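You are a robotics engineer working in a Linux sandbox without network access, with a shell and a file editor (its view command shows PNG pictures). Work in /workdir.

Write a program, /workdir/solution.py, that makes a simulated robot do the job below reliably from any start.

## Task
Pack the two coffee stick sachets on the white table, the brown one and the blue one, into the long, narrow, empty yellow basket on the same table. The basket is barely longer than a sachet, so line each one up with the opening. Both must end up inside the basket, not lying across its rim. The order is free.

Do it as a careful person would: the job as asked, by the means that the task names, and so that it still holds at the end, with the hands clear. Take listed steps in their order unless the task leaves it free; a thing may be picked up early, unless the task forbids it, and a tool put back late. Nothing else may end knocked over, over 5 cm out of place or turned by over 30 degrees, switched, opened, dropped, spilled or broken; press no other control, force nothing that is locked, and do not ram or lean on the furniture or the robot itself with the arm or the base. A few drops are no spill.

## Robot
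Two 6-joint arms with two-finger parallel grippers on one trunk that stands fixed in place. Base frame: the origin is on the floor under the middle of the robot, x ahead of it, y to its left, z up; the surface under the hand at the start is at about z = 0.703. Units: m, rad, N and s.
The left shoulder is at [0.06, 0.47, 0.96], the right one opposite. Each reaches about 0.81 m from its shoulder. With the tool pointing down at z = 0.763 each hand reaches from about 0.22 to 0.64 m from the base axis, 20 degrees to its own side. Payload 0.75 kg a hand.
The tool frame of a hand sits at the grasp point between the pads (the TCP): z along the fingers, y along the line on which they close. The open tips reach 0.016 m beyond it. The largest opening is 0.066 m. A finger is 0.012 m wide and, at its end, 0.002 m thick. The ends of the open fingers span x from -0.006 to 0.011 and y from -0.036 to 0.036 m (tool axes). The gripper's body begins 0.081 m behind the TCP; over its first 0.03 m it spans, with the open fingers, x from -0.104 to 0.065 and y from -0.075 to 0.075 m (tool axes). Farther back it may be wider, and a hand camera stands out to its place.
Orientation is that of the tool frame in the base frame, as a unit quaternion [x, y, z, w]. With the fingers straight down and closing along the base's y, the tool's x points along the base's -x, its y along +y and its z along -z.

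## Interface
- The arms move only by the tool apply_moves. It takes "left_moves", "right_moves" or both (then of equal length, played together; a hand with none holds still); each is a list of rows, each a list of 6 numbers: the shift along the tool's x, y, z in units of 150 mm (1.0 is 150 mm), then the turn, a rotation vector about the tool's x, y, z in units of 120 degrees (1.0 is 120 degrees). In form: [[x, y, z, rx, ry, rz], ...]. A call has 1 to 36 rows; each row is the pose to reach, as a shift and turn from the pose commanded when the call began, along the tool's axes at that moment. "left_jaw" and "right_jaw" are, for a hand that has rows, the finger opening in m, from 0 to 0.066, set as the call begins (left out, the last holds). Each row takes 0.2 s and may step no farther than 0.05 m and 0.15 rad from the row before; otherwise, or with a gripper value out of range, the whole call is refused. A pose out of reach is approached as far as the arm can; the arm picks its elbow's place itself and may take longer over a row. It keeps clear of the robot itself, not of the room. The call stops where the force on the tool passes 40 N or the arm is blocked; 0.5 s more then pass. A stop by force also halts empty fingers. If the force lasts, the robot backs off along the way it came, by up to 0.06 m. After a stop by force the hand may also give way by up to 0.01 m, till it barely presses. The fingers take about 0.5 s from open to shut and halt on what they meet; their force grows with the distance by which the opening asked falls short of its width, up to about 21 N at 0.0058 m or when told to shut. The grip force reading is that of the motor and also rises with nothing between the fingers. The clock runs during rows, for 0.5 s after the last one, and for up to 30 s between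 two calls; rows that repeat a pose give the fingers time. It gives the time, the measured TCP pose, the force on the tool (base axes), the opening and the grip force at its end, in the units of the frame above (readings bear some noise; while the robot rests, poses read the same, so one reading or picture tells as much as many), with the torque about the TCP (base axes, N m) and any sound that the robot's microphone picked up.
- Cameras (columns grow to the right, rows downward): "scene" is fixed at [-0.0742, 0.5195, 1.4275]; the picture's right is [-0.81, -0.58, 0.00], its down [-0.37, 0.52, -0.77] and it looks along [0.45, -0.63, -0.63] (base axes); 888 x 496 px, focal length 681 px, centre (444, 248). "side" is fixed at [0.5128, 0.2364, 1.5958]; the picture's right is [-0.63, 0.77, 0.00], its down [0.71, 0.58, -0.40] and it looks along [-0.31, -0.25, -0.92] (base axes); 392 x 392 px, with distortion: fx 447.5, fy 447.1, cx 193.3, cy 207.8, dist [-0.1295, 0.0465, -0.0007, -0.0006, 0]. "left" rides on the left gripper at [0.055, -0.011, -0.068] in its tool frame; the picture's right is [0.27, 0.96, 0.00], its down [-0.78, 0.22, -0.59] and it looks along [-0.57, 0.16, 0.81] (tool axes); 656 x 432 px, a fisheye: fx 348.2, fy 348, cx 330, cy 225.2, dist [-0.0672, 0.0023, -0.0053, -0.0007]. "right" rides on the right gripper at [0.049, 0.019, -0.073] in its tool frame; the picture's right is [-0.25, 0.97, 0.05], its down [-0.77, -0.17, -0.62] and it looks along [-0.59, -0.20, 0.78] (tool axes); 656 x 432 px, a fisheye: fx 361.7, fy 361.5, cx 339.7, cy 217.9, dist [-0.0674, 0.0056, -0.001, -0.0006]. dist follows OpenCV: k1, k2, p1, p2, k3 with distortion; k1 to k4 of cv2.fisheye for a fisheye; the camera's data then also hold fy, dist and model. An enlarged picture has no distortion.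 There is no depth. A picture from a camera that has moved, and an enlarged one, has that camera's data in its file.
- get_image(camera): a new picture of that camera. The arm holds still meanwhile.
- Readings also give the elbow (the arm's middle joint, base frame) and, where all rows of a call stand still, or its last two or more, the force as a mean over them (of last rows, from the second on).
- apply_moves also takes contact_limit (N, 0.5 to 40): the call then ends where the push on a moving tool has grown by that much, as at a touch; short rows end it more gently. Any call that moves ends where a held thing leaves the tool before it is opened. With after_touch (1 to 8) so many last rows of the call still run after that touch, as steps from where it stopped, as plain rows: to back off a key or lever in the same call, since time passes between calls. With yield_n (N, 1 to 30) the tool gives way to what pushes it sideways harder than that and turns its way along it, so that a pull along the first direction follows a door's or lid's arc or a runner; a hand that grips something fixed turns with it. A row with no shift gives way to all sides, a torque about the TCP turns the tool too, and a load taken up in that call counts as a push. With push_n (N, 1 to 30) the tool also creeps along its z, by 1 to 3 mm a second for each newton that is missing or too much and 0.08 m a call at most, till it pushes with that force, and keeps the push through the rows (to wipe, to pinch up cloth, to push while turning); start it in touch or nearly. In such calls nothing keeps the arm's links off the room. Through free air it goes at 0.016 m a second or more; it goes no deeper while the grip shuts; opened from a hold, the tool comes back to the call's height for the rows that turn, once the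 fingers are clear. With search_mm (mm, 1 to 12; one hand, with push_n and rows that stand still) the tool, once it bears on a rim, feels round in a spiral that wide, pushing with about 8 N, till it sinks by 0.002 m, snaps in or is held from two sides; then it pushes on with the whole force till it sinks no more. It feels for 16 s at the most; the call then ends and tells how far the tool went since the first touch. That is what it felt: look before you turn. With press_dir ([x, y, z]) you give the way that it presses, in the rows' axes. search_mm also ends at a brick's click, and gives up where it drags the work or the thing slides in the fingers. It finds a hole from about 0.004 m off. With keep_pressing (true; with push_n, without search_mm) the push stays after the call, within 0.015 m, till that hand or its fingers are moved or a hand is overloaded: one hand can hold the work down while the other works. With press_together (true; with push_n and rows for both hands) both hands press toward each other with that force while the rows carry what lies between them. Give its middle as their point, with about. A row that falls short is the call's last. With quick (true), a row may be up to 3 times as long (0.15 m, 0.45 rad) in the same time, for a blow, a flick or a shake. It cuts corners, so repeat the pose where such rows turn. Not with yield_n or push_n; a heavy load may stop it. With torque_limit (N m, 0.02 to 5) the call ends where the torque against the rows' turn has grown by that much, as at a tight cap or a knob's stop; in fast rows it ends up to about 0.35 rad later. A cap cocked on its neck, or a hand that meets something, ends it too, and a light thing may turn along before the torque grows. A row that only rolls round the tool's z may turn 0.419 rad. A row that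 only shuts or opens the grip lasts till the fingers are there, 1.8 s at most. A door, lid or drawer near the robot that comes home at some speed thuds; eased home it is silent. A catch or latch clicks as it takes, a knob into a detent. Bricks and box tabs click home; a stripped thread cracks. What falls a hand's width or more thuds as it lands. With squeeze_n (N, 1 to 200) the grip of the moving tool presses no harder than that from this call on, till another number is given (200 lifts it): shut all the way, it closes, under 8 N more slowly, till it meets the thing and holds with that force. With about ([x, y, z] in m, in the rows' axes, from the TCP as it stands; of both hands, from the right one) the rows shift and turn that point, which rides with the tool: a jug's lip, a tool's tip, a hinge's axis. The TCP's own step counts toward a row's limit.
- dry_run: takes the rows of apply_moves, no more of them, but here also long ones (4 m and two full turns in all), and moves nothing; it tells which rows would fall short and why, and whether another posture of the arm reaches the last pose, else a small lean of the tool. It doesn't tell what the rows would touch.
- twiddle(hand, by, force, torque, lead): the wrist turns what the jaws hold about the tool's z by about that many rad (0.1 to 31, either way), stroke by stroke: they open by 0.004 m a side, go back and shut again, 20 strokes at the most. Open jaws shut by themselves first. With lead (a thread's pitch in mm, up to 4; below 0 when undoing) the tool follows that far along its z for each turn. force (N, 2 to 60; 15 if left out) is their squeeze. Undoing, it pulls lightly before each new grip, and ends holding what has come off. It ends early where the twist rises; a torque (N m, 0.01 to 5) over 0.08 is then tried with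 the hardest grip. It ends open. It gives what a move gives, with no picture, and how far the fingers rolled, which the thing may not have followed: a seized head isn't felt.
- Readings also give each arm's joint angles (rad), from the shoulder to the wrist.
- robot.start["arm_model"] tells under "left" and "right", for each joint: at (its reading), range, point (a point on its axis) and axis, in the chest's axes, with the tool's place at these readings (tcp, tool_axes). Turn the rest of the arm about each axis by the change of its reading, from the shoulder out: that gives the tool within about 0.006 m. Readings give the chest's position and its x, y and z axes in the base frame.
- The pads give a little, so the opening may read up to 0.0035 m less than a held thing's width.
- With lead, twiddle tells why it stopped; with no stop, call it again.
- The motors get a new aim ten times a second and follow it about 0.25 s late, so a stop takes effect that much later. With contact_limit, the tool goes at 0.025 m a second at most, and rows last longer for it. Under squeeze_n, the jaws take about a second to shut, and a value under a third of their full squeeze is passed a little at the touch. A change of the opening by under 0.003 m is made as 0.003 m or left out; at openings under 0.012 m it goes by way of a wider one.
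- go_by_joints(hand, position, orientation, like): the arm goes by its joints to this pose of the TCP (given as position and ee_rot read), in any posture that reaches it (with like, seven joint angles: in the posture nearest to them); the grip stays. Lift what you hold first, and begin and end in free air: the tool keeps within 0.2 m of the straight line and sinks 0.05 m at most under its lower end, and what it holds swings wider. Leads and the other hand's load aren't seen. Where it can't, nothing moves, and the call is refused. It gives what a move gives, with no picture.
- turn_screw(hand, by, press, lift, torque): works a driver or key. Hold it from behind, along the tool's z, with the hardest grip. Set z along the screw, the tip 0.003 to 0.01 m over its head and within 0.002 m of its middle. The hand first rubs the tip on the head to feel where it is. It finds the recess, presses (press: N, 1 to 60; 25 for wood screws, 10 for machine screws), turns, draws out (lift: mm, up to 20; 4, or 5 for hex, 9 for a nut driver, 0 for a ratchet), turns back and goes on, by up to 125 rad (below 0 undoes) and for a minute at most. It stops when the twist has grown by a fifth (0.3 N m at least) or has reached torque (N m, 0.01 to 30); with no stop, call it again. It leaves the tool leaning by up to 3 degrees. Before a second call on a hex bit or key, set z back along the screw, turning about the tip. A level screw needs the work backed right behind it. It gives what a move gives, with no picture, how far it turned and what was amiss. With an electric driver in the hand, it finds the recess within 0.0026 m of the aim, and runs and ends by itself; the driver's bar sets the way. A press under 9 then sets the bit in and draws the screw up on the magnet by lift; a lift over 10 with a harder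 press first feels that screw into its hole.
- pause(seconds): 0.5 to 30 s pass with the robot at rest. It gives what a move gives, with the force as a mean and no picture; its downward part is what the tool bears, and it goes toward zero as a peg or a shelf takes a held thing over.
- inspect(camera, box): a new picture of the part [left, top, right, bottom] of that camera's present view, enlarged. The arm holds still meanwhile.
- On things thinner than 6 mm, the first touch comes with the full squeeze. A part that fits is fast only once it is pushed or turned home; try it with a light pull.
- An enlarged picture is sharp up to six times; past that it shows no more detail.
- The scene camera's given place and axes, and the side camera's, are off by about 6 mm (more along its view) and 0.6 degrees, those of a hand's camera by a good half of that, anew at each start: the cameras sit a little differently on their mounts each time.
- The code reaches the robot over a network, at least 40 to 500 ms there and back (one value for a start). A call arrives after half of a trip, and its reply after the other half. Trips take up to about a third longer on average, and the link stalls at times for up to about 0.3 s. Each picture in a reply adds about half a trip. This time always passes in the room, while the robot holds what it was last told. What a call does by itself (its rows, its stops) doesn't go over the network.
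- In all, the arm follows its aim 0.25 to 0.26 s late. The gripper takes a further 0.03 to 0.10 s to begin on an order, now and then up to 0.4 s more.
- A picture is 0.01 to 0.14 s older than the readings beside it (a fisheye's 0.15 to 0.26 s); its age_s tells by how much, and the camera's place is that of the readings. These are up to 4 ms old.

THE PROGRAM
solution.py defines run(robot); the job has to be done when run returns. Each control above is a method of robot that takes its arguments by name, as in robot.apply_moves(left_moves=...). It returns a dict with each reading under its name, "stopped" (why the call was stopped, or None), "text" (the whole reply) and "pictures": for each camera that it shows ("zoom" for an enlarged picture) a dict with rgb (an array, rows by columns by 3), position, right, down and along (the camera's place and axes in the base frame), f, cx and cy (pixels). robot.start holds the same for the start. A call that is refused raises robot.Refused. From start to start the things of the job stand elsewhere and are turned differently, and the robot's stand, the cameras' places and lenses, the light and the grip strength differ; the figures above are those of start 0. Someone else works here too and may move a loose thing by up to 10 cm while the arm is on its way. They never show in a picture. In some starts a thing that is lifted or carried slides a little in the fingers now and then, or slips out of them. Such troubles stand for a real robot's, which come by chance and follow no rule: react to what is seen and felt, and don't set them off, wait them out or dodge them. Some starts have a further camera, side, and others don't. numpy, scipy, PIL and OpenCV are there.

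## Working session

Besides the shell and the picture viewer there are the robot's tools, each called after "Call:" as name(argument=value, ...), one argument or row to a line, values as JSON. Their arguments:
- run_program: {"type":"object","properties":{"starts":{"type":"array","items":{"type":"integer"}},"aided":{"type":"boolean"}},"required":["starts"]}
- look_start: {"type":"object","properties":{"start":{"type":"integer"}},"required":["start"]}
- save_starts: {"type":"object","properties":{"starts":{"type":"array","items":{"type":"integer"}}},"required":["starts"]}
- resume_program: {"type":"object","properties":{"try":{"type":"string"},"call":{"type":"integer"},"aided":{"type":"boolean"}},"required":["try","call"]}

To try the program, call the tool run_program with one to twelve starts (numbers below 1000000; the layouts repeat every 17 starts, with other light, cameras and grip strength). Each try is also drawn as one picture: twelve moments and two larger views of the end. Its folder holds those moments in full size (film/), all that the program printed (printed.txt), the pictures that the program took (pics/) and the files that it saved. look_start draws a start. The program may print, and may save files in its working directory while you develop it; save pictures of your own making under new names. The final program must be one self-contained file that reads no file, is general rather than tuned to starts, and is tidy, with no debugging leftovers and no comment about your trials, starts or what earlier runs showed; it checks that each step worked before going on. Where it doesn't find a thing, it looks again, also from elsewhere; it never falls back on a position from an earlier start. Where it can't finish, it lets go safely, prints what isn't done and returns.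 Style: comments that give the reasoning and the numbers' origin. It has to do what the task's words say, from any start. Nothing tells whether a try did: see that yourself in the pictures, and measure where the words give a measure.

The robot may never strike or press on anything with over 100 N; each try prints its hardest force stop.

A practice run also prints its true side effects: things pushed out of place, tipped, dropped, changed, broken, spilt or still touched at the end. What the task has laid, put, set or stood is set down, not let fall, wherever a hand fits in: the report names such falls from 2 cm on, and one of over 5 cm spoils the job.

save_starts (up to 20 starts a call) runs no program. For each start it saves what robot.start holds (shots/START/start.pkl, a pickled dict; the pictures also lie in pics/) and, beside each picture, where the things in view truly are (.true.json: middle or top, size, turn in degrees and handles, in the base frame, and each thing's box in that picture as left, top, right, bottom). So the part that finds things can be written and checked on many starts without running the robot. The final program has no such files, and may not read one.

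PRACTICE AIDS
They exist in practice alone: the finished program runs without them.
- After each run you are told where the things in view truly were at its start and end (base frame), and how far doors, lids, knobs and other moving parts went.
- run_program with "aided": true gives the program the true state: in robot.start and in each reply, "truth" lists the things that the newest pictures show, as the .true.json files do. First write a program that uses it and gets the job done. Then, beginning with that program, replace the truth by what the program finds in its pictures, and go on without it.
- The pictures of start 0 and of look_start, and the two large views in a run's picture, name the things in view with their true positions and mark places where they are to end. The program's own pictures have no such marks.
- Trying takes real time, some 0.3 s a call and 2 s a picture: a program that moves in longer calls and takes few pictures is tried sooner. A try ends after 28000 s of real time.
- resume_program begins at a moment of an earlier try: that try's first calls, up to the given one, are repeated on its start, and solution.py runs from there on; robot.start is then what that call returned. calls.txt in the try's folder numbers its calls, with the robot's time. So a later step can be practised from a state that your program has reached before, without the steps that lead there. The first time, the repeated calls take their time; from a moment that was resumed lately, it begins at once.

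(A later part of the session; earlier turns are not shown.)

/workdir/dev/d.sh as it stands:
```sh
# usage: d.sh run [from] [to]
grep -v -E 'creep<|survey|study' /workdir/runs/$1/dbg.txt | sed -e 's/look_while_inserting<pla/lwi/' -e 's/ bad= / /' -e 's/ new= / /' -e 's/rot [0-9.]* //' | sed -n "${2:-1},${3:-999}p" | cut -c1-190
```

```bash
cd /workdir && cat dev/job.py
```

```text
OPEN = 0.066  # the largest opening
SQUEEZE = 8.0  # N: some fifty times a sachet's weight, yet gentle on its foil
EMPTY_BELOW = 0.004  # an opening thinner than any side of a sachet
SHEEN = 0.0015  # a sachet is that much larger than it looks, as its bevels mirror the ground
WALL, FLOOR = 0.002, 0.003  # the basket's thickness
HEADROOM = 0.02  # over the basket's rim when crossing the table; low, in case the sachet slips
LET_GO = 0.004  # in the basket the fingers open only this much wider than a sachet
NEAR_GAP = 0.0035  # between a sachet and the near wall: a good half of the spare length

# The hand's body in the tool frame, after the robot's data: finger rail, motor block and camera.
BODY = np.array([[x, y, z] for xs, ys, zs in (((-0.03, 0.03), (-0.075, 0.075), (-0.081, -0.14)),
                                              ((-0.104, -0.03), (-0.03, 0.03), (-0.081, -0.14)),
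                                              ((0.03, 0.075), (-0.035, 0.02), (-0.06, -0.11)))
                 for x in np.linspace(*xs, 4) for y in np.linspace(*ys, 4) for z in zs])
# Points 2 mm apart along the edges of the shut fingers.
FINGER_EDGES = {side: finger_points(side, 0.0, np.arange(0, 0.08, 0.002)) for side in (-1, 1)}


def finger_edges(opening):
    return np.vstack([points + [0, side * opening / 2, 0] for side, points in FINGER_EDGES.items()])


def yaw_of(direction):
    return np.arctan2(direction[1], direction[0])


def way_out(R):
    """Upward between the planes of the fingers, so that a leaning hand misses what is beside them."""
    return unit(UP - R[:, 1] * R[2, 1])


def name_of(kind):
    return kind + " sachet" if kind in SACHETS else kind


class Job:
    """The left arm does the job: the right one would have to reach through the cooker.

    The hand works with its camera forward. Its bulky block then points at the robot, away from
    the boxes behind the plate. All poses here are true ones; the model turns them into readings.
    """

    # Where the hand surveys the table from: spread over the arm's reach, and above the cooker's top.
    LOOKOUTS = np.array([[0.38, 0.13, 0.97], [0.33, 0.22, 0.98], [0.38, 0.05, 1.02], [0.33, 0.1, 1.02]])

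    def __init__(self, robot):
        self.robot = robot
        self.arm = Arm(robot, "left")
        self.model = Model(self.arm, robot.start["pictures"]["left"])
        self.white = None  # the camera's colour cast
        self.cooker = None  # the line of the cooker's side
        self.fingers_known = False
        self.handled, self.packed = set(), set()
        self.setbacks, self.done = 0, False
        self.taken_from = None  # where the held sachet lay
        # The tips go 2 mm below a sachet's middle: they hold its flat side and spare one beneath it.
        self.bite = dict.fromkeys(SACHETS, 0.002)

    @property
    def sachet_size(self):
        return SACHET * self.model.length + SHEEN

    @property
    def room(self):
        """Half the basket's inner length and width."""
        return BASKET[:2] * self.model.length / 2 - WALL

    @property
    def loose(self):
        return [kind for kind in SACHETS if kind not in self.packed]

    # -- moving

    def go(self, p, R, **options):
        self.arm.move(*self.model.reading_for(p, R), **options)
        if self.model.held and self.arm.opening < EMPTY_BELOW:
            raise Setback(f"the {self.model.held} sachet slipped out of the fingers")

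    def creep(self, p, R, tolerance=0.0012):
        """Go slowly, and correct twice at most: the joints' stick and slip allow little under a millimetre."""
        for _ in range(3):
            self.go(p, R, step=0.008)
            if np.linalg.norm(self.model.hand(self.arm.q)[0] - p) < tolerance:
                break

    def raised(self, p, R):
        """The place over p at which the fingers, and what they hold, clear the basket."""
        points = PINCH[None]
        if self.model.held:
            points = np.vstack([points, self.model.corners(self.model.things[self.model.held])])
        return p + UP * max(0.0, self.model.rim + HEADROOM - (p + points @ R.T)[:, 2].min())

    def rise(self):
        p, R = self.model.hand(self.arm.q)
        height = (self.raised(p, R) - p)[2]
        if height > 0.008:
            self.go(p + way_out(R) * height / way_out(R)[2], R, step=0.012)

    def travel(self, p, R):
        """Up, across and down to a pose. The hand turns only where its block has room to swing."""
        self.rise()
        here, axes = self.model.hand(self.arm.q)
        path = self.arm.path(self.raised(p, R), R, unwind=True)
        if path is None or abs(path[-1, 5] - path[0, 5]) > 2.0:
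            self.go(self.LOOKOUTS[1], hand_axes(yaw_of(axes[:, 0])))
            self.go(self.LOOKOUTS[1], hand_axes(yaw_of(R[:, 0])), unwind=True)
        elif abs(turn_vector(R @ axes.T)[2]) > 0.5 and abs(p[1] - here[1]) > 0.06:
            # Of the way's two ends, the left one is farther from the cooker.
            place, heading = (here, R) if here[1] > p[1] else (p, axes)
            turned = hand_axes(yaw_of(heading[:, 0]), 0.2)
            self.go(self.raised(place, turned), turned)
        above = self.raised(p, R)
        self.go(above, R)
        if above[2] > p[2] + 0.001:
            self.go(p, R, step=0.012)

    def clears_cooker(self, p, R):
        # Till the cooker has been seen, it is taken to stand 2 cm from the basket's side.
        side = self.cooker or (0.0, self.model.pose("basket")[0][1] - self.room[1] - 0.02)
        body = p + BODY @ R.T
        return np.all(body[:, 1] > np.polyval(side, body[:, 0]) + 0.002)

    def clears_basket(self, points):
        """Whether a convex part of the hand stays outside the basket, or else wholly inside it."""
        base, axes = self.model.pose("basket")
        beyond = (np.abs((points[points[:, 2] < self.model.rim + 0.003] - base) @ axes)[:, :2] - self.room).max(1)
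        return np.all(beyond > WALL + 0.004) or np.all(beyond < 0)

    def has_room(self, p, R):
        """Whether the hand's body keeps off the cooker, the basket and the plate's rim, which is 22 mm high."""
        body = p + BODY @ R.T
        return self.clears_cooker(p, R) and self.clears_basket(body) and body[:, 2].min() > self.model.table + 0.025

    def reaches(self, p, R):
        return self.arm.reaches(*self.model.reading_for(p, R))

    # -- looking

    def take_picture(self):
        picture = self.robot.get_image(camera="left")["pictures"]["left"]
        if self.white is None:
            self.white = table_white(picture["rgb"])
        return View(picture, self.arm.q, self.arm.opening, self.white)

    def look(self, *needed, sachets=None, fingers=False):
        """Take a picture and fit it; the needed things must be in it."""
        view = self.take_picture()
        self.model.add(view, sachets or self.loose, fingers)
        for kind in needed:
            if kind not in view.fitted:
                raise Setback(f"no clear sight of the {name_of(kind)}")
        return view

    def look_at(self, point, distance, yaw=0.0, pitch=0.2, roll=0.0, **options):
        """Look at a point from this far off, leaning the hand as much as reach and cooker demand."""
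        # The camera looks back past the fingers, so the point goes 0.2 rad above the picture's middle.
        camera, along = self.model.mount_place, self.model.mount_axes[:, 2]
        back = camera[0] + (distance - camera[2]) * np.tan(np.arctan2(along[0], along[2]) + 0.2)
        for change in sorted(np.arange(-0.7, 0.35, 0.1), key=abs):
            for R in (hand_axes(yaw, pitch + more, roll + change) for more in (0.0, 0.2, -0.2)):
                p = self.raised(point - R @ [max(back, -0.045), 0, distance], R)
                if self.clears_cooker(p, R) and self.arm.reaches(p, R):
                    self.travel(p, R)
                    return self.look(**options)
        raise Setback("there is no place in reach to look from")

    def survey(self, kinds):
        """Find one of these things from the lookouts; after a setback another lookout comes first."""
        for place in np.roll(self.LOOKOUTS, -self.setbacks, axis=0):
            if self.model.views:
                self.travel(place, hand_axes(0, 0.4))
            else:
                self.arm.move(place, hand_axes(0, 0.4))
            view = self.look()
            if view.fitted & set(kinds):
                return max(view.fitted & set(kinds), key=lambda kind: view.found[kind].sum())
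        raise Setback("no sight of the " + " or the ".join(map(name_of, kinds)))

    def study(self, kind):
        """See a sachet from both sides, which gives its height and tilt and the hand's own errors."""
        if not self.fingers_known:
            # Two openings tell a shift of the camera from a turn.
            self.look_at(self.model.pose(kind)[0], 0.09, fingers=True)
            self.arm.grip(0.02)
            self.look(fingers=True)
            self.arm.grip(OPEN)
            self.fingers_known = True
        seen = set()
        for roll in (-0.25, 0.2):
            middle, axes = self.model.pose(kind)
            yaw = (yaw_of(axes[:, 0]) + 1.0) % np.pi - 1.0
            seen |= self.look_at(middle, 0.11, np.clip(yaw, -0.25, 0.9), roll=roll).fitted  # the wrist's easy range
        return [kind for kind in self.loose if kind in seen]

    def uppermost(self, kinds):
        """The sachet that the other covers least, or else the higher; 1 mm counts as 1 % of cover."""
        if len(kinds) == 1:
            return kinds[0]
        return min(zip(kinds, kinds[::-1]),
                   key=lambda pair: self.model.covered_share(*pair) - 10 * self.model.pose(pair[0])[0][2])[0]

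    def check_basket(self):
        """Look into the basket, and note which of the sachets that have been handled lie inside it."""
        for pitch in (0.4, 0.3, 0.5):  # at these the camera is about over the basket's middle
            if not self.model.views or "basket" not in self.model.views[-1].fitted:
                self.survey(["basket"])
            base = self.model.pose("basket")[0]
            view = self.look_at(np.r_[base[:2], self.model.rim], 0.12, yaw_of(self.basket_axes()[:, 0]), pitch,
                                sachets=SACHETS)
            if "basket" in view.fitted and np.linalg.norm(self.model.pose("basket")[0][:2] - base[:2]) < 0.02:
                break
        else:
            raise Setback("no clear sight into the basket")
        self.cooker = self.model.cooker_side(view)
        base, axes = self.model.pose("basket")
        for kind in self.handled & set(view.found):
            # A sliver proves nothing: it may be a reflection, or all that the other sachet leaves in sight.
            if kind in view.fitted or view.found[kind].sum() > 1500:
                # A sachet that lies on the rim covers it, so one that shows only through the opening is inside.
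                spots = self.model.on_level(view, view.found[kind], self.model.rim - self.model.table)
                through = (np.abs((spots - base[:2]) @ axes[:2, :2]) < self.room + WALL / 2).all(1)
                self.packed = self.packed | {kind} if through.mean() > 0.99 else self.packed - {kind}

    # -- planning the way into the basket

    def basket_axes(self):
        """The basket's axes, with x pointing away from the robot."""
        axes = self.model.pose("basket")[1]
        return axes if axes[0, 0] > 0 else axes @ turn(np.pi * UP)

    def basket_pose(self, hold, lean, slope, height, gap=NEAR_GAP):
        """The hand's pose with a sachet lined up in or over the basket, and the room that the fingers have left.

        hold are the sachet's corners in the tool frame and the hand's rake against it. The hand leans
        to the left by lean, the far end rises by slope, the lowest corner is at height, and the near
        end is gap from the near wall.
        """
        base, axes = self.model.pose("basket")[0], self.basket_axes()
        R = hand_axes(0, slope, -lean) @ turn([0, hold[1], 0])
        sachet, fingers = hold[0] @ R.T, finger_edges(self.sachet_size[1] + LET_GO) @ R.T
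        x, z = gap - self.room[0] - sachet[:, 0].min(), height - sachet[:, 2].min()
        fingers = fingers[fingers[:, 2] + z < self.model.rim]
        # The wedge of the fingers must fit where it is under the rim. The sachet keeps 6 mm
        # more, as the rounded corners would shorten its room.
        sides = np.r_[fingers[:, 1], sachet[:, 1] - 0.006, sachet[:, 1] + 0.006]
        spare = min(self.room[1] - np.ptp(sides) / 2, self.room[0] + x + fingers[:, 0].min(initial=0) - 0.002)
        return base + axes @ [x, -(sides.min() + sides.max()) / 2, z - base[2]], axes @ R, spare

    def fits(self, hold, lean, slope, height, slack=0.0):
        """Whether the basket's walls, the cooker and the shoulder's range allow this pose."""
        p, R, spare = self.basket_pose(hold, lean, slope, height)
        return spare > 0.0025 and self.clears_cooker(p, R) and self.model.shoulder_slack(p, R) > slack

    def heights_inside(self, slope):
        """The heights, 2 mm apart, that are above what lies in the basket and have both ends 8 mm under the rim."""
        rest = self.model.table + FLOOR + len(self.packed) * self.sachet_size[2]
        return np.arange(rest + 0.001, self.model.rim - 0.008 - self.sachet_size[0] * np.sin(slope), 0.002)

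    def releases(self, hold, slack=0.0):
        """The ways to let go, as (fall, lean, slope, height), the gentlest first.

        Leaning takes the finger rail off the cooker, and like sloping it lengthens the reach,
        but the fingers then fit less deep. The fall is reckoned a third up the sachet.
        """
        ways = []
        for lean, slope in product(np.arange(0, 0.71, 0.05), (0.05, 0.15, 0.25)):
            heights = self.heights_inside(slope)
            lowest = bisect(heights, False, key=lambda height: self.fits(hold, lean, slope, height, slack))
            if lowest < len(heights):
                fall = heights[lowest] + self.sachet_size[0] * slope / 3 + self.sachet_size[1] * lean / 2
                ways.append((fall, lean, slope, heights[lowest]))
        return sorted(ways)

    def plan_hold(self):
        """Where along the sachet and at what rake to hold it, so that it gets low in the basket."""
        # If it can be had, the shoulder keeps some range in hand for a hold that turns out a little different.
        for slack in (0.03, 0.0):
            options = []
            # A hold toward the far end shows that end; one toward the near end gains reach.
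            for offset, rake in product((0.015, 0.0, -0.015), (0.0, 0.15, 0.3)):
                sachet = PINCH + (SACHET_POINTS * self.model.length - [offset, 0, 0.003]) @ turn([0, rake, 0])
                for fall, *_ in self.releases((sachet, rake), slack)[:1]:
                    # The first choices give way only to a gain of some millimetres.
                    options.append((fall + 0.01 * rake - 0.2 * offset, offset, rake))
< truncated lines 287-288 >
...[1:]
        raise Setback("the basket is out of the arm's reach")

    def plan_insertion(self):
        """The held sachet's way, as arguments of basket_pose: over the rim, near end in, (far end in,) release.

        The steeper it goes in, the shorter it is: at 0.35 rad the far end has 10 mm of room instead of 3.
        """
        hold, rim = self.hold(), self.model.rim

        def in_reach(*stage):
            p, R, _ = self.basket_pose(hold, *stage)
            return self.clears_cooker(p, R) and self.reaches(p, R)

        for _, lean, last_slope, last_height in self.releases(hold):
            if not in_reach(lean, last_slope, last_height):
                continue
            for entry in (0.35, 0.28, 0.2):
                # 25 mm forward, the camera sees the far wall too.
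                way = [(lean, entry, rim + HEADROOM, 0.025), (lean, entry, rim - 0.012 - 0.01 * lean)]
                if all(in_reach(*stage) for stage in way):
                    under_rim = [(lean, slope, height) for slope in np.arange(entry, last_slope + 0.01, -0.05)
                                 for height in self.heights_inside(slope)[-1:] + 0.002]
                    way += islice((stage for stage in under_rim if self.fits(hold, *stage) and in_reach(*stage)), 1)
                    return way + [(lean, last_slope, last_height)]
        self.put_down()
        raise Setback("held like this, the sachet can't be got into the basket")

    # -- picking

    def grasp_pose(self, kind, heading, offset, rake, lean):
        """The hand's pose and opening for a pinch across the sachet, with the tool's x along this heading."""
        middle, axes = self.model.pose(kind)
        along = axes[:, 0] * np.sign(axes[:, 0] @ heading)
        level = hand_axes(yaw_of(along), np.arcsin(along[2]))
        across = level.T @ axes[:, 1]
        roll = np.clip((np.arctan2(across[2], across[1]) + np.pi / 4) % (np.pi / 2) - np.pi / 4, -0.45, 0.45)
        face = level @ turn([roll, 0, 0])
        spot = middle + face @ [offset, 0, self.bite[kind]]
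        width, margins = self.sachet_size[1], [0.005, 0.005]  # how far each finger stands off
        aside = self.other_aside(kind, spot, face)
        gap = abs(aside) - width
        if gap > 0.004:
            # One finger goes into the gap. With nothing beneath, a deeper bite is safer against slipping.
            margins[int(aside > 0)] = np.clip(gap / 2 - 0.0005, 0.003, 0.005)
            spot = spot + face[:, 2] * np.clip(spot[2] - self.model.table - 0.008, 0, 0.003)
        elif gap > -0.003 and np.sign(aside) * face[2, 1] < 0.1:
            # Side by side, and not propped on the other: one tip has to glide over the neighbour and can
            # only catch the upper edge, so the hand leans to bring the other tip lower.
            lean += 0.15 * np.sign(aside)
        R = face @ turn([-lean, 0, 0]) @ turn([0, rake, 0])
        return spot + R[:, 1] * (margins[1] - margins[0]) / 2 - R @ PINCH, R, width + sum(margins)

    def other_aside(self, kind, spot, face):
        """How far from a spot the other loose sachet passes, with the sign of its side. Unseen, it may be beneath."""
        for other in set(self.loose) - {kind}:
            if not any(other in view.fitted for view in self.model.views[-5:]):
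                return 0.0
            middle, axes = self.model.pose(other)
            half = self.sachet_size[0] / 2
            nearest = (middle + axes[:, 0] * np.clip((spot - middle) @ axes[:, 0], -half, half) - spot) @ face
            return np.copysign(np.hypot(*nearest[:2]), nearest[1])
        return np.inf

    def choose_grasp(self, kind):
        """The grasp nearest to the planned hold that is in reach and touches nothing."""
        offset, best_rake = self.plan_hold()
        along, options = self.model.pose(kind)[1][:, 0], []
        for heading in (along, -along):
            for rake in (0.0, 0.15, 0.3, 0.45):
                for lean in (0.0, 0.15, -0.15, 0.3, -0.3):
                    p, R, opening = self.grasp_pose(kind, heading, offset, rake, lean)
                    if self.has_room(p, R):
                        # As a last resort a finger may nudge the basket.
                        nudges = not self.clears_basket(p + finger_edges(opening) @ R.T)
                        cost = abs(rake - best_rake) + 2 * abs(lean) + 0.3 * abs(yaw_of(heading) - 0.5) + 2 * nudges
                        options.append((cost, p, R, (heading, offset, rake, lean)))
        for _, p, R, grasp in sorted(options, key=lambda option: option[0]):
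            if self.reaches(p, R):
                return grasp
        raise Setback(f"the {kind} sachet lies where the hand can't take it")

    def pick(self, kind):
        grasp = self.choose_grasp(kind)
        p, R, opening = self.grasp_pose(kind, *grasp)
        self.travel(p + 0.05 * way_out(R), R)
        self.arm.grip(opening)
        # Close in with a look after each step, till the tips hover in line 1 cm over its top.
        for step in range(5):
            self.look(kind)
            before, (p, R, _) = p, self.grasp_pose(kind, *grasp)
            if np.linalg.norm(p - before) > 0.012:
                raise Setback(f"the {kind} sachet has moved")
            if step and abs((self.model.hand(self.arm.q)[0] - p) @ R[:, 1]) < 0.0015:
                break
            self.creep(p + 0.016 * way_out(R), R)
        self.go(p, R, step=0.005, may_touch=True)
        self.arm.grip(0.0, squeeze_n=SQUEEZE)
        self.arm.grip(0.0)  # a limited squeeze closes slowly
        # The pads give up to 3.5 mm. In closing, they may have stood the sachet on its edge.
        flat, on_edge = (-0.004 < self.arm.opening - side < 0.003 for side in self.sachet_size[1:])
        if not (flat or on_edge):
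            self.bite[kind] += 0.0015 if self.arm.opening < self.sachet_size[1] else -0.0015
            self.arm.grip(opening)
            raise Setback(f"the fingers did not close on the {kind} sachet alone")
        (p, R), (middle, axes) = self.model.hand(self.arm.q), self.model.pose(kind)
        along = R.T @ axes[:, 0] * np.sign(R[:, 0] @ axes[:, 0])
        seat = R.T @ (middle + on_edge * UP * np.ptp(self.sachet_size[1:]) / 2 - p)
        # Tips that have gone below its middle might have caught a sachet beneath it as well.
        stacked = self.bite[kind] > 0.001 and abs(self.other_aside(kind, p, R)) < self.sachet_size[1] / 2
        self.model.take(kind, np.r_[seat, 0, -np.arcsin(along[2]), on_edge * np.pi / 2])
        self.handled.add(kind)
        self.taken_from = middle
        self.lift(set(self.loose) - {kind} if stacked else set())
        self.rise()
        self.look(kind)  # against the light plate its seat in the fingers shows best

    def lift(self, beneath):
        """Lift the held sachet a little, and see that the plate and any sachet beneath it stay behind."""
        p, R = self.model.hand(self.arm.q)
        up = p + 0.025 * way_out(R)
        for _ in range(3):
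            self.go(up, R, step=0.006, may_touch=True)
            wedged = self.model.plate_is_up(self.model.glance(self.take_picture()))
            if not wedged and all(map(self.stayed_behind, beneath)):
                return
            self.go(up, R, step=0.01)
            self.go(p, R, step=0.005, may_touch=True)
            if not wedged:
                self.bite[self.model.held] -= 0.0015
                break
            self.unwedge(p, R)
        self.release(self.sachet_size[1] + 0.01)
        raise Setback("the sachet did not come up alone")

    def stayed_behind(self, other):
        """Step to the left till the other sachet shows apart from the held one; glare can hide it from one place."""
        p, R = self.model.hand(self.arm.q)
        for aside in (0.03, 0.06):
            self.go(p + aside * R[:, 1] * np.sign(R[1, 1]), R, step=0.01)
            view = self.model.glance(self.take_picture())
            apart = ~grow(self.model.cover(view, self.model.things[self.model.held]), 12)
            if (view.found.get(other, False) & apart).sum() > 600:  # a tenth of what it shows in the open
                return True
        return False

    def unwedge(self, p, R):
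        """A sachet's ends can stick in the plate's well; it comes free when it is rolled onto one edge."""
        for angle in np.sign(R[1, 1]) * np.array([0.5, -0.5, 0.35, -0.35]):  # to the open left side first
            rolled = R @ turn(angle * self.model.pose(self.model.held)[1][:, 0])
            place = p + (R - rolled) @ PINCH
            if self.has_room(place, rolled) and self.reaches(place, rolled):
                self.go(place, rolled, may_touch=True)
                self.go(place + 0.012 * UP, rolled, step=0.005, may_touch=True)
                return

    # -- placing

    def release(self, opening):
        self.arm.grip(opening)
        self.model.let_go()

    def hold(self):
        """The held sachet's corners in the tool frame, and the hand's rake against it."""
        thing = self.model.things[self.model.held]
        return self.model.corners(thing), np.arcsin(self.model.pose(self.model.held)[1][2, 0])

    def look_while_inserting(self):
        """Look, and make sure that neither the basket nor the sachet in the fingers has shifted much."""
        base, sachet = self.model.pose("basket")[0], self.hold()[0]
        self.model.loosen_basket()
        self.look("basket", self.model.held)
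        if np.linalg.norm(self.model.pose("basket")[0] - base) > 0.012:
            raise Setback("the basket has moved")
        if np.linalg.norm(self.hold()[0] - sachet, axis=1).max() > 0.015:
            raise Setback(f"the {self.model.held} sachet has shifted in the fingers")

    def place(self):
        """Put the near end in first, bring it up to the near wall, and then lower the far end past the rim.

        That leaves nearly all of the spare length to the far end, the only one that could catch.
        """
        for step in range(5):
            over, entered, *lowering = self.plan_insertion()
            p, R, _ = self.basket_pose(self.hold(), *over)
            settled = step and np.linalg.norm(self.model.hand(self.arm.q)[0] - p) < 0.012
            self.travel(p, R)
            if settled:
                break
            self.look("basket", self.model.held)
        else:
            raise Setback("the basket does not stay in place")
        for _ in range(4):
            self.creep(*self.basket_pose(self.hold(), *entered)[:2], tolerance=0.002)
            self.look_while_inserting()
            miss = (self.model.hand(self.arm.q)[0] - self.basket_pose(self.hold(), *entered)[0]) @ self.basket_axes()
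            if abs(miss[0]) < 0.002 and abs(miss[1]) < 0.003:
                break
        for stage in lowering:
            self.go(*self.basket_pose(self.hold(), *stage)[:2], step=0.005, may_touch=True)
        # Had an end caught on the rim, the sachet would have swung in the fingers or held the hand up.
        self.model.loosen_basket()
        self.look(self.model.held)
        p, R = self.model.hand(self.arm.q)
        corners = (p + self.hold()[0] @ R.T - self.model.pose("basket")[0]) @ self.basket_axes()
        higher_end = max(corners[corners[:, 0] * end > 0, 2].min(initial=1.0) for end in (-1, 1)) + self.model.table
        if np.any(np.abs(corners[:, :2]) > self.room + 0.004) or higher_end > self.model.rim - 0.004:
            raise Setback(f"the {self.model.held} sachet did not go all the way in")
        self.packed.add(self.model.held)
        self.release(self.sachet_size[1] + LET_GO)
        self.model.loosen_basket()
        self.rise()

    def put_down(self):
        """Lay the held sachet on the plate, or where it came from, pointing away from the robot."""
        spot = self.taken_from[:2]
        if "plate" in self.look_at(self.taken_from, 0.1).fitted:
            spot = self.model.values[self.model.things["plate"].slots][:2]
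        R = hand_axes(0, np.clip(self.hold()[1], -0.2, 0.5))
        # Across the plate's well a sachet's underside is at most 12 mm over the table; the other may lie there.
        height = self.model.table + 0.012 + (len(self.loose) - 0.5) * self.sachet_size[2]
        p = np.r_[spot, height] - R @ self.model.pose(self.model.held)[0]
        self.travel(p + 0.02 * UP, R)
        self.go(p, R, step=0.005, may_touch=True)
        self.release(self.sachet_size[1] + 0.01)
        self.rise()

    # -- the whole job

    def get_ready(self):
        """Take the right hand out of the way, and turn the left one's camera forward, both in free air."""
        right = Arm(self.robot, "right")
        right.move(np.array([0.25, right.p[1] - 0.02, 1.06]), right.R)  # back from over the cooker
        right.move(np.array([0.2, -0.25, 1.08]), right.R)  # toward its own shoulder
        # The left hand's block points at the cartons as yet, so it draws back before it crosses in front of them.
        self.arm.move(np.r_[min(self.arm.p[0], 0.33), self.arm.p[1:]], self.arm.R)
        self.arm.move(self.LOOKOUTS[1], hand_axes(0.9 * np.pi))
        self.arm.move(self.LOOKOUTS[1], hand_axes(0))

    def advance(self):
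        """Check the basket and pack one more sachet, from whatever state the last attempt has left."""
        if self.model.held and self.arm.opening < EMPTY_BELOW:
            self.model.let_go()
        if self.model.views:
            self.rise()
        if self.model.held:
            base = self.model.pose("basket")[0]
            if "basket" not in self.look_at(np.r_[base[:2] + [0, 0.03], self.model.rim], 0.1, pitch=0.3).fitted:
                self.survey(["basket"])
        else:
            self.arm.grip(OPEN)
            self.check_basket()
            self.done = not self.loose
            if self.done:
                return
            seen = self.study(self.survey(self.loose))
            if not seen:
                raise Setback("the sachet is not where it was seen")
            self.pick(self.uppermost(seen))
        self.place()

    def finish(self):
        """Leave nothing in the fingers and the hand clear."""
        if self.model.held and self.arm.opening >= EMPTY_BELOW:
            self.put_down()
        self.model.let_go()
        if self.model.views:
            self.travel(self.LOOKOUTS[1], hand_axes(0))


def run(robot):
    job = Job(robot)
    # Three rounds do it when nothing goes wrong: one for each sachet and one for the last check.
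    for step in [job.get_ready] + [job.advance] * 16 + [job.finish]:
        if job.done and step == job.advance:
            continue
        try:
            step()
        except Setback as setback:
            print(f"Setback: {setback}.")
            job.setbacks += 1
    if job.done:
        print("Both sachets lie in the basket.")
    elif job.loose:
        print("Not in the basket: the " + " and the ".join(job.loose) + " sachet.")
    else:
        print("Both sachets were put into the basket, but the last check could not be made.")
```

```bash
cd /workdir && cat dev/arm.py
```

```text
"""Pack the brown and the blue coffee sachet into the yellow basket.

The basket leaves a sachet about 3 mm at each end, while the hand's true pose
is off from its reading by up to a centimetre and several degrees. So all is
measured with the left hand's own camera, which sees the fingertips, the sachet
and the basket in one picture:

  Arm    moves an arm in straight lines and makes up for its joints' friction,
  View   finds coloured regions and their edges in one picture,
  Model  fits the things' outlines and the hand's errors to all views at once,
  Job    picks, inserts and checks, and looks again before each step.

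Units are m, rad and N. Places are in the base frame unless said otherwise.
"""
from bisect import bisect
from itertools import islice, product

import cv2
import numpy as np
from scipy import ndimage
from scipy.spatial.transform import Rotation

UP = np.array([0.0, 0.0, 1.0])


class Setback(Exception):
    """A step did not work; the job backs off, looks again and goes on from what it sees."""


def unit(vectors):
    return vectors / np.linalg.norm(vectors, axis=-1, keepdims=True)


def turn(vector):
    return cv2.Rodrigues(np.asarray(vector, float))[0]


def turn_vector(matrix):
    return Rotation.from_matrix(matrix).as_rotvec()


def hand_axes(yaw, pitch=0.0, roll=0.0):
    """Axes with z down and x at this yaw; pitch raises x, and roll swings z to the left."""
    return turn([0, 0, yaw]) @ np.diag([1.0, -1.0, -1.0]) @ turn([0, pitch, 0]) @ turn([roll, 0, 0])


class Arm:
    """One arm. p, R and q are the TCP's place, the tool's axes and the joint angles as read.

    A joint comes to rest short of its command by a sag plus a play whose sign is that of
    its last motion. Both are learnt while moving, and each command leads by their sum.
    """

    JOINTS = [0, 1, 3, 4, 5, 6]  # the third of the seven listed joints has no range
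    # First guess of the play: friction over stiffness, about a centimetre at the tool in all.
    PLAY = np.array([0.003, 0.016, 0.007, 0.009, 0.005, 0.006])

    def __init__(self, robot, side):
        self.robot, self.side = robot, side
        model = robot.start["arm_model"][side]
        chest, axes = np.array(robot.start["chest position"]), np.array(robot.start["chest axes"])
        self.zero = np.array(model["at"])[self.JOINTS]
        # The robot itself keeps about 0.03 rad off the ends of a range.
        self.low, self.high = (np.array(model["range"])[self.JOINTS] + [0.03, -0.03]).T
        self.points = np.array(model["point"])[self.JOINTS] @ axes + chest
        self.axes = unit(np.array(model["axis"])[self.JOINTS] @ axes)
        self.tcp = np.array(model["tcp"]) @ axes + chest
        self.tool = turn(turn_vector((np.array(model["tool_axes"]) @ axes).T))
        self.read(robot.start)
        self.command = self.q.copy()
        self.lag = np.stack([np.zeros(6), self.PLAY], 1)  # sag and play of each joint
        self.lag_cov = np.array([np.diag([play, play / 2]) ** 2 for play in self.PLAY])

    def forward(self, q):
        """The TCP's place, the tool's axes and the Jacobian at these joint angles."""
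        R, shift, axes, points = np.eye(3), np.zeros(3), [], []
        for axis, point, angle in zip(self.axes, self.points, q - self.zero):
            axes.append(R @ axis)
            points.append(R @ point + shift)
            step = turn(axis * angle)
            R, shift = R @ step, shift + R @ (point - step @ point)
        p, axes = R @ self.tcp + shift, np.array(axes)
        return p, R @ self.tool, np.vstack([np.cross(axes, p - points).T, axes.T])

    def inverse(self, p, R, q):
        """Joint angles near q for this pose, by damped Newton steps."""
        for _ in range(30):
            at, axes, jacobian = self.forward(q)
            miss = np.r_[p - at, turn_vector(R @ axes.T)]
            if np.abs(miss).max() < 1e-6:
                break
            step = np.linalg.solve(jacobian.T @ jacobian + 1e-5 * np.eye(6), jacobian.T @ miss)
            q = q + np.clip(step, -0.3, 0.3)
        return q

    def path(self, p, R, step=0.025, unwind=False):
        """Joint angles along the straight way to a pose, or None if it is out of reach.

        The last joint lacks 0.25 rad of a full turn, so half of that is forgiven.
        With unwind, which needs free air, it may roll the long way round.
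        """
        swing = turn_vector(R @ self.R.T)
        count = int(max(np.linalg.norm(p - self.p) / step, np.linalg.norm(swing) / 0.12)) + 1
        parts, path = np.linspace(0, 1, count + 1), [self.q]
        for part in parts[1:]:
            path.append(self.inverse(self.p + part * (p - self.p), turn(part * swing) @ self.R, path[-1]))
        path = np.array(path)
        if unwind:
            path[:, 5] -= parts * 2 * np.pi * np.round(path[-1, 5] / (2 * np.pi))
        allowed = np.clip(path, np.minimum(self.low, self.q), np.maximum(self.high, self.q))
        excess = np.abs(path - allowed).max(0)
        straight_wrist = path[1:, 4].min() < min(0.2, self.q[4])  # there its two roll axes fall together
        short = np.linalg.norm(self.forward(path[-1])[0] - p) > 0.001
        return None if excess[:5].max() > 0.03 or excess[5] > 0.15 or straight_wrist or short else allowed

    def shoulder_slack(self, p, R):
        """How far the shoulder could still go down at this pose; that limits the reach at table height."""
        shoulder, elbow, wrist = self.points[[1, 2, 4]]
        upper, fore, hand = np.linalg.norm([elbow - shoulder, wrist - elbow, self.tcp - wrist], axis=1)

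        def upper_arm_angle(reach):  # from the vertical, by the law of cosines
            span = np.linalg.norm(reach)
            cosine = (upper ** 2 + span ** 2 - fore ** 2) / (2 * upper * span)
            return np.arccos(reach[2] / span) - np.arccos(cosine) if cosine < 0.975 else np.inf  # elbow stays bent

        change = upper_arm_angle(p - hand * R[:, 2] - shoulder) - upper_arm_angle(wrist - shoulder)
        return self.high[1] - self.zero[1] - change

    def reaches(self, p, R):
        """Whether a pose is in reach; the robot also knows where the arm would meet its own body."""
        path = self.path(p, R, step=0.05, unwind=True) if self.shoulder_slack(p, R) > -0.02 else None
        if path is None or np.linalg.norm(self.forward(path[-1])[0] - p) > 0.002:
            return False
        rows = self.rows(path[::-4][::-1])
        return "fall short" not in self.robot.dry_run(**{self.side + "_moves": rows})["text"]

    def rows(self, commands):
        """Commanded joint angles in the robot's terms: shift and turn from the last command, in its axes."""
        p0, R0, _ = self.forward(self.command)
        return [np.r_[R0.T @ (p - p0) / 0.15, turn_vector(R0.T @ R) / np.radians(120)].tolist()
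                for p, R, _ in map(self.forward, commands)]

    def read(self, reply):
        self.p = np.array(reply[self.side + "_position"])
        self.R = Rotation.from_quat(reply[self.side + "_ee_rot"]).as_matrix()
        self.opening = reply[self.side + "_gripper_width"]
        # The joint readings are rounded more coarsely than the pose, so the pose refines them.
        self.q = self.inverse(self.p, self.R, np.array(reply[self.side + "_joint angles"])[self.JOINTS])

    def send(self, commands, **options):
        """Play commanded joint angles, 36 rows to a call, and tell whether all were in reach."""
        in_reach = True
        for first in range(0, len(commands), 36):
            batch = commands[first:first + 36]
            try:
                reply = self.robot.apply_moves(**{self.side + "_moves": self.rows(batch)}, **options)
            except self.robot.Refused as refusal:
                raise Setback(f"a move was refused ({refusal})") from refusal
            self.read(reply)
            if reply["stopped"]:
                # The next rows count from where the arm stopped, so the sag is learnt anew.
                self.command = self.q.copy()
                self.lag_cov[:, 0, 0] += self.PLAY ** 2
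                raise Setback(f"a move was stopped ({reply['stopped']})")
            self.command = batch[-1]
            in_reach &= "out of reach" not in reply["text"]
        return in_reach

    def move(self, p, R, step=0.025, unwind=False, may_touch=False):
        """Go straight to a pose, step metres a row. A touch must not be mistaken for friction."""
        path = self.path(p, R, step, unwind)
        if path is None:
            raise Setback("a pose is out of the arm's reach")
        commands, lead = [self.command], self.command - self.q
        way, turned_at = np.zeros(6), self.q
        for a, b in zip(path, path[1:]):
            # A joint with under 0.6 mrad to go (0.3 mm at the tool) is left where it sticks.
            now = np.where(np.abs(b - a) * (len(path) - 1) > 0.0006, np.sign(b - a), way)
            way, turned_at = now, np.where(now != way, a, turned_at)
            lead = np.where(way != 0, self.lag[:, 0] + way * self.lag[:, 1], lead)
            # The first row only takes up the play, so that all joints set off together.
            for goal in np.clip(([a, b] if len(commands) == 1 else [b]) + lead, self.low, self.high):
                change = self.forward(commands[-1])[2] @ (goal - commands[-1])
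                rows = int(max(np.linalg.norm(change[:3]) / 0.045, np.linalg.norm(change[3:]) / 0.135)) + 1
                commands += list(np.linspace(commands[-1], goal, rows + 1)[1:])  # 90 % of a row's limits
        # The last row is repeated: the arm and the pictures are each a quarter second late.
        if self.send(commands[1:] + commands[-1:]) and not may_touch:
            self.learn(way, way * (self.q - turned_at), np.linalg.norm((self.q - path[0])[:5]))

    def learn(self, way, progress, travel):
        """One Kalman step for each joint's sag and play, which drift as the posture changes."""
        for j, (play, cov) in enumerate(zip(self.PLAY, self.lag_cov)):
            cov += np.diag([0.8 * play, 0.2 * play]) ** 2 * (min(travel, 1.0) + 0.02)
            if way[j]:
                signs = np.array([1.0, way[j]])
                surprise = self.command[j] - self.q[j] - signs @ self.lag[j]
                if progress[j] < 0.0005:  # still stuck, so it needs more lead than it has
                    surprise += way[j] * 0.15 * play
                gain = cov @ signs / (signs @ cov @ signs + 0.001 ** 2)
                self.lag[j] += gain * surprise
                cov -= np.outer(gain, signs @ cov)
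        # The bounds keep a blocked arm from learning to push ever harder.
        self.lag = np.clip(self.lag, np.outer(self.PLAY, [-5, 0]), np.outer(self.PLAY, [5, 3]))

    def grip(self, opening, **options):
        """Set the fingers while the arm holds still; four rows cover the gripper's delay."""
        self.send([self.command] * 4, **{self.side + "_jaw": float(opening)}, **options)
```

```bash
cd /workdir && sh dev/d.sh 019_start100 | tail -120; cat runs/019_start100/printed.txt | tail
```

```text
V1 c11 check_basket fit=ba,bl,br,pl br 432 92 16 -0.21 0.00 -0.03 bl 436 112 12 -0.21 0.01 -0.01 true 438 96 15 t13;442 117 10 t0
PACKED set()
   grip 20.0 -> 19.6 0.1
GRASP brown 0.98 -0.20 0.00 (0.015, 0.15, 0.0) cpu 0.1 L 108.9 wall 58/67
   grip 30.4 -> 30.1 0.1
V7 c30 pick fit=ba,bl,br,pl br 428 89 15 -0.20 -0.00 -0.13 bl 432 109 10 -0.21 0.00 -0.03 true 438 96 15 t13;442 117 10 t0
V8 c34 pick fit=ba,bl,br,pl br 428 89 15 -0.20 0.00 -0.16 bl 432 109 10 -0.21 0.00 -0.02 true 438 96 15 t13;442 117 10 t0
V9 c37 pick fit=ba,bl,br,pl br 428 89 15 -0.20 0.00 -0.17 bl 432 109 10 -0.21 0.00 -0.00 true 438 96 15 t13;442 117 10 t0
   go pick z 28.2 err 0.3 0.1 -0.1 q 0.89 0.80 -2.44 w 30.1 
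   grip 0.0 -> 19.6 6.4
   grip 0.0 -> 19.6 6.3
SETBACK a move was stopped (stopped in row 7 (left hand): the held thing left the tool; the commanded pose is now the measured one)
   go lift<pick z 52.5 err -0.8 2.3 -0.7 q 0.84 0.84 -2.46 w 0.0 
V10 c46 check_basket fit=ba,bl,br,pl br 428 97 18 -0.23 0.01 0.02 bl 432 109 10 -0.21 0.00 -0.02 true 439 105 17 t13;442 116 9 t0
PACKED set()
GRASP brown 0.97 -0.22 -0.01 (0.015, 0.15, 0.0) cpu 0.1 L 109.4 wall 65/67
   grip 30.5 -> 31.1 0.0
V14 c59 pick fit=ba,br,pl bad=bl br 429 96 17 -0.22 0.01 0.25 true 439 105 17 t13;442 116 9 t0
V15 c63 pick fit=br,pl bad=bl br 429 96 17 -0.23 0.00 0.24 true 439 105 17 t13;442 116 9 t0
   go pick z 29.8 err 2.0 -1.4 1.7 q 0.99 1.07 -2.32 w 31.1 
   grip 0.0 -> 18.9 6.2
   grip 0.0 -> 18.9 6.3
   go lift<pick z 54.0 err 2.9 -0.6 1.3 q 0.95 1.13 -2.33 w 18.9 
   plate ratio 1.00
V16 c70 pick fit=ba,br,pl bad=bl held -12.5 -0.1 12.2 | 0.01 -0.17 -0.01 rel -26.5 158.9 80.9 true -28.2 158.2 82.0 tilt 12 dyaw -26 B 505 -58 702 t0
   plan lean 0.55 0.35@39 0.20@28 0.15@30 wall 65/67 cpu 0.1
V17 c76 place fit=ba,br,pl held -12.1 0.3 13.0 | 0.00 -0.10 -0.01 rel 22.2 0.8 99.6 true 22.6 -0.4 100.0 tilt 40 dyaw -12 B 505 -58 702 t0
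   plan lean 0.65 0.35@38 0.10@38 0.05@38 wall 65/67 cpu 0.0
V18 c84 lwi fit=ba,br,pl held -12.1 0.3 13.0 | 0.00 -0.10 -0.01 rel -1.3 0.2 63.6 true -1.2 -0.7 63.0 tilt 43 dyaw -16 B 505 -58 702 t0 R82/0.9
   go place z 62.5 err -1.2 -0.3 -1.0 q 1.15 0.53 -2.25 w 18.9 
   go place z 59.4 err -1.2 -1.6 0.1 q 1.19 0.60 -2.26 w 18.9 
V19 c87 place fit=ba,br held -12.2 0.3 13.1 | 0.00 -0.10 -0.01 rel -0.1 -13.5 48.8 true -0.8 -16.3 46.0 tilt 39 dyaw -2 B 505 -58 703 t0 R0/0.9
   grip 24.5 -> 24.8 0.1
V20 c93 check_basket fit=ba,bl,pl bad=br bl 432 108 10 -0.21 -0.00 -0.00 true 511 -73 14 t90;442 116 9 t0
PACKED {'brown'}
GRASP blue 0.98 -0.21 0.01 (0.015, 0.15, 0.0) cpu 0.1 L 109.3 wall 63/68
   grip 30.5 -> 30.1 0.1
V24 c106 pick fit=ba,bl,pl bl 432 108 10 -0.21 -0.01 -0.01 true 511 -73 14 t90;442 116 9 t0
V25 c108 pick fit=ba,bl,pl bl 433 108 10 -0.21 -0.00 -0.01 true 511 -73 14 t90;442 116 9 t0
   go pick z 23.1 err 0.2 -0.9 1.1 q 0.87 0.75 -2.48 w 30.1 
   grip 0.0 -> 19.9 6.4
   grip 0.0 -> 19.9 6.5
   go lift<pick z 47.5 err -1.9 1.3 -3.6 q 0.82 0.79 -2.49 w 19.9 
   plate ratio 1.26
   go lift<pick z 22.5 err 2.2 -1.2 2.6 q 0.86 0.74 -2.48 w 19.9 
SETBACK a move was stopped (stopped in row 7 (left hand): the held thing left the tool; the commanded pose is now the measured one)
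SETBACK the blue sachet slipped out of the fingers
V26 c123 check_basket fit=ba,bl bad=pl,br bl 437 116 11 -0.21 -0.01 0.00 true 511 -73 14 t90;447 127 10 t2
PACKED {'brown'}
GRASP blue 0.98 -0.21 -0.00 (0.015, 0.15, 0.0) cpu 0.1 L 109.3 wall 68/68
   grip 30.5 -> 31.1 0.1
V30 c136 pick fit=ba,bl,pl bl 438 119 9 -0.21 0.01 0.03 true 511 -73 14 t90;447 127 10 t2
V31 c140 pick fit=ba,bl,pl bl 438 119 9 -0.21 0.01 0.03 true 511 -73 14 t90;447 127 10 t2
   go pick z 22.1 err -0.4 1.6 0.0 q 0.88 0.80 -2.46 w 31.1 
   grip 0.0 -> 19.9 6.5
   grip 0.0 -> 19.9 6.6
   go lift<pick z 46.9 err -0.1 0.4 -0.8 q 0.83 0.85 -2.46 w 19.9 
   plate ratio 1.31
   go lift<pick z 22.0 err -1.0 1.6 0.8 q 0.88 0.81 -2.45 w 19.9 
   go unwedge<lift<pick z 19.8 err 1.8 -0.6 4.6 q 1.15 1.38 -2.28 w 18.5 
   go unwedge<lift<pick z 31.8 err 1.9 -0.8 0.8 q 1.13 1.38 -2.28 w 18.5 
   go lift<pick z 46.9 err 1.5 -0.9 1.9 q 0.83 0.86 -2.45 w 18.5 
   plate ratio 1.00
V32 c155 pick fit=ba,bl,pl held -10.5 -0.0 12.7 | 0.02 -0.17 -0.01 rel -9.2 190.9 79.2 true -12.3 191.6 81.0 tilt 1 dyaw -27 B 505 -57 702 t0
   plan lean 0.55 0.35@39 0.20@28 0.15@30 wall 68/68 cpu 0.1
V33 c161 place fit=ba,bl,pl held -10.2 0.6 12.5 | 0.01 -0.13 -0.01 rel 19.2 3.3 98.6 true 19.2 2.5 100.0 tilt 39 dyaw -12 B 505 -57 702 t0
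   plan lean 0.60 0.35@38 0.15@32 0.05@38 wall 68/68 cpu 0.0
V34 c169 lwi fit=ba,bl held -10.2 0.6 12.5 | 0.01 -0.13 -0.01 rel -1.6 -0.0 63.4 true -1.2 -0.7 64.0 tilt 40 dyaw -14 B 505 -57 702 t0 R176/0.7
   go place z 59.1 err -1.2 0.9 -2.4 q 1.15 0.51 -1.99 w 18.5 
   go place z 59.2 err -1.2 0.7 -1.3 q 1.17 0.59 -2.09 w 18.5 
V35 c172 place fit=ba,bl held -10.2 0.6 12.5 | 0.01 -0.13 -0.01 rel 0.4 -11.2 47.9 true 0.8 -13.6 47.0 tilt 35 dyaw -1 B 505 -57 702 t0 R127/0.5
   grip 24.5 -> 24.8 0.0
V36 c178 check_basket fit=ba,pl bad=br,bl true 503 -52 14 t90;509 -72 8 t0
PACKED {'brown', 'blue'}
   go travel<finish z 276.5 err -0.9 -0.8 6.9 q 0.04 1.28 -2.38 w 66.1 
Setback: a move was stopped (stopped in row 7 (left hand): the held thing left the tool; the commanded pose is now the measured one).
Setback: a move was stopped (stopped in row 7 (left hand): the held thing left the tool; the commanded pose is now the measured one).
Setback: the blue sachet slipped out of the fingers.
Both sachets lie in the basket.
```

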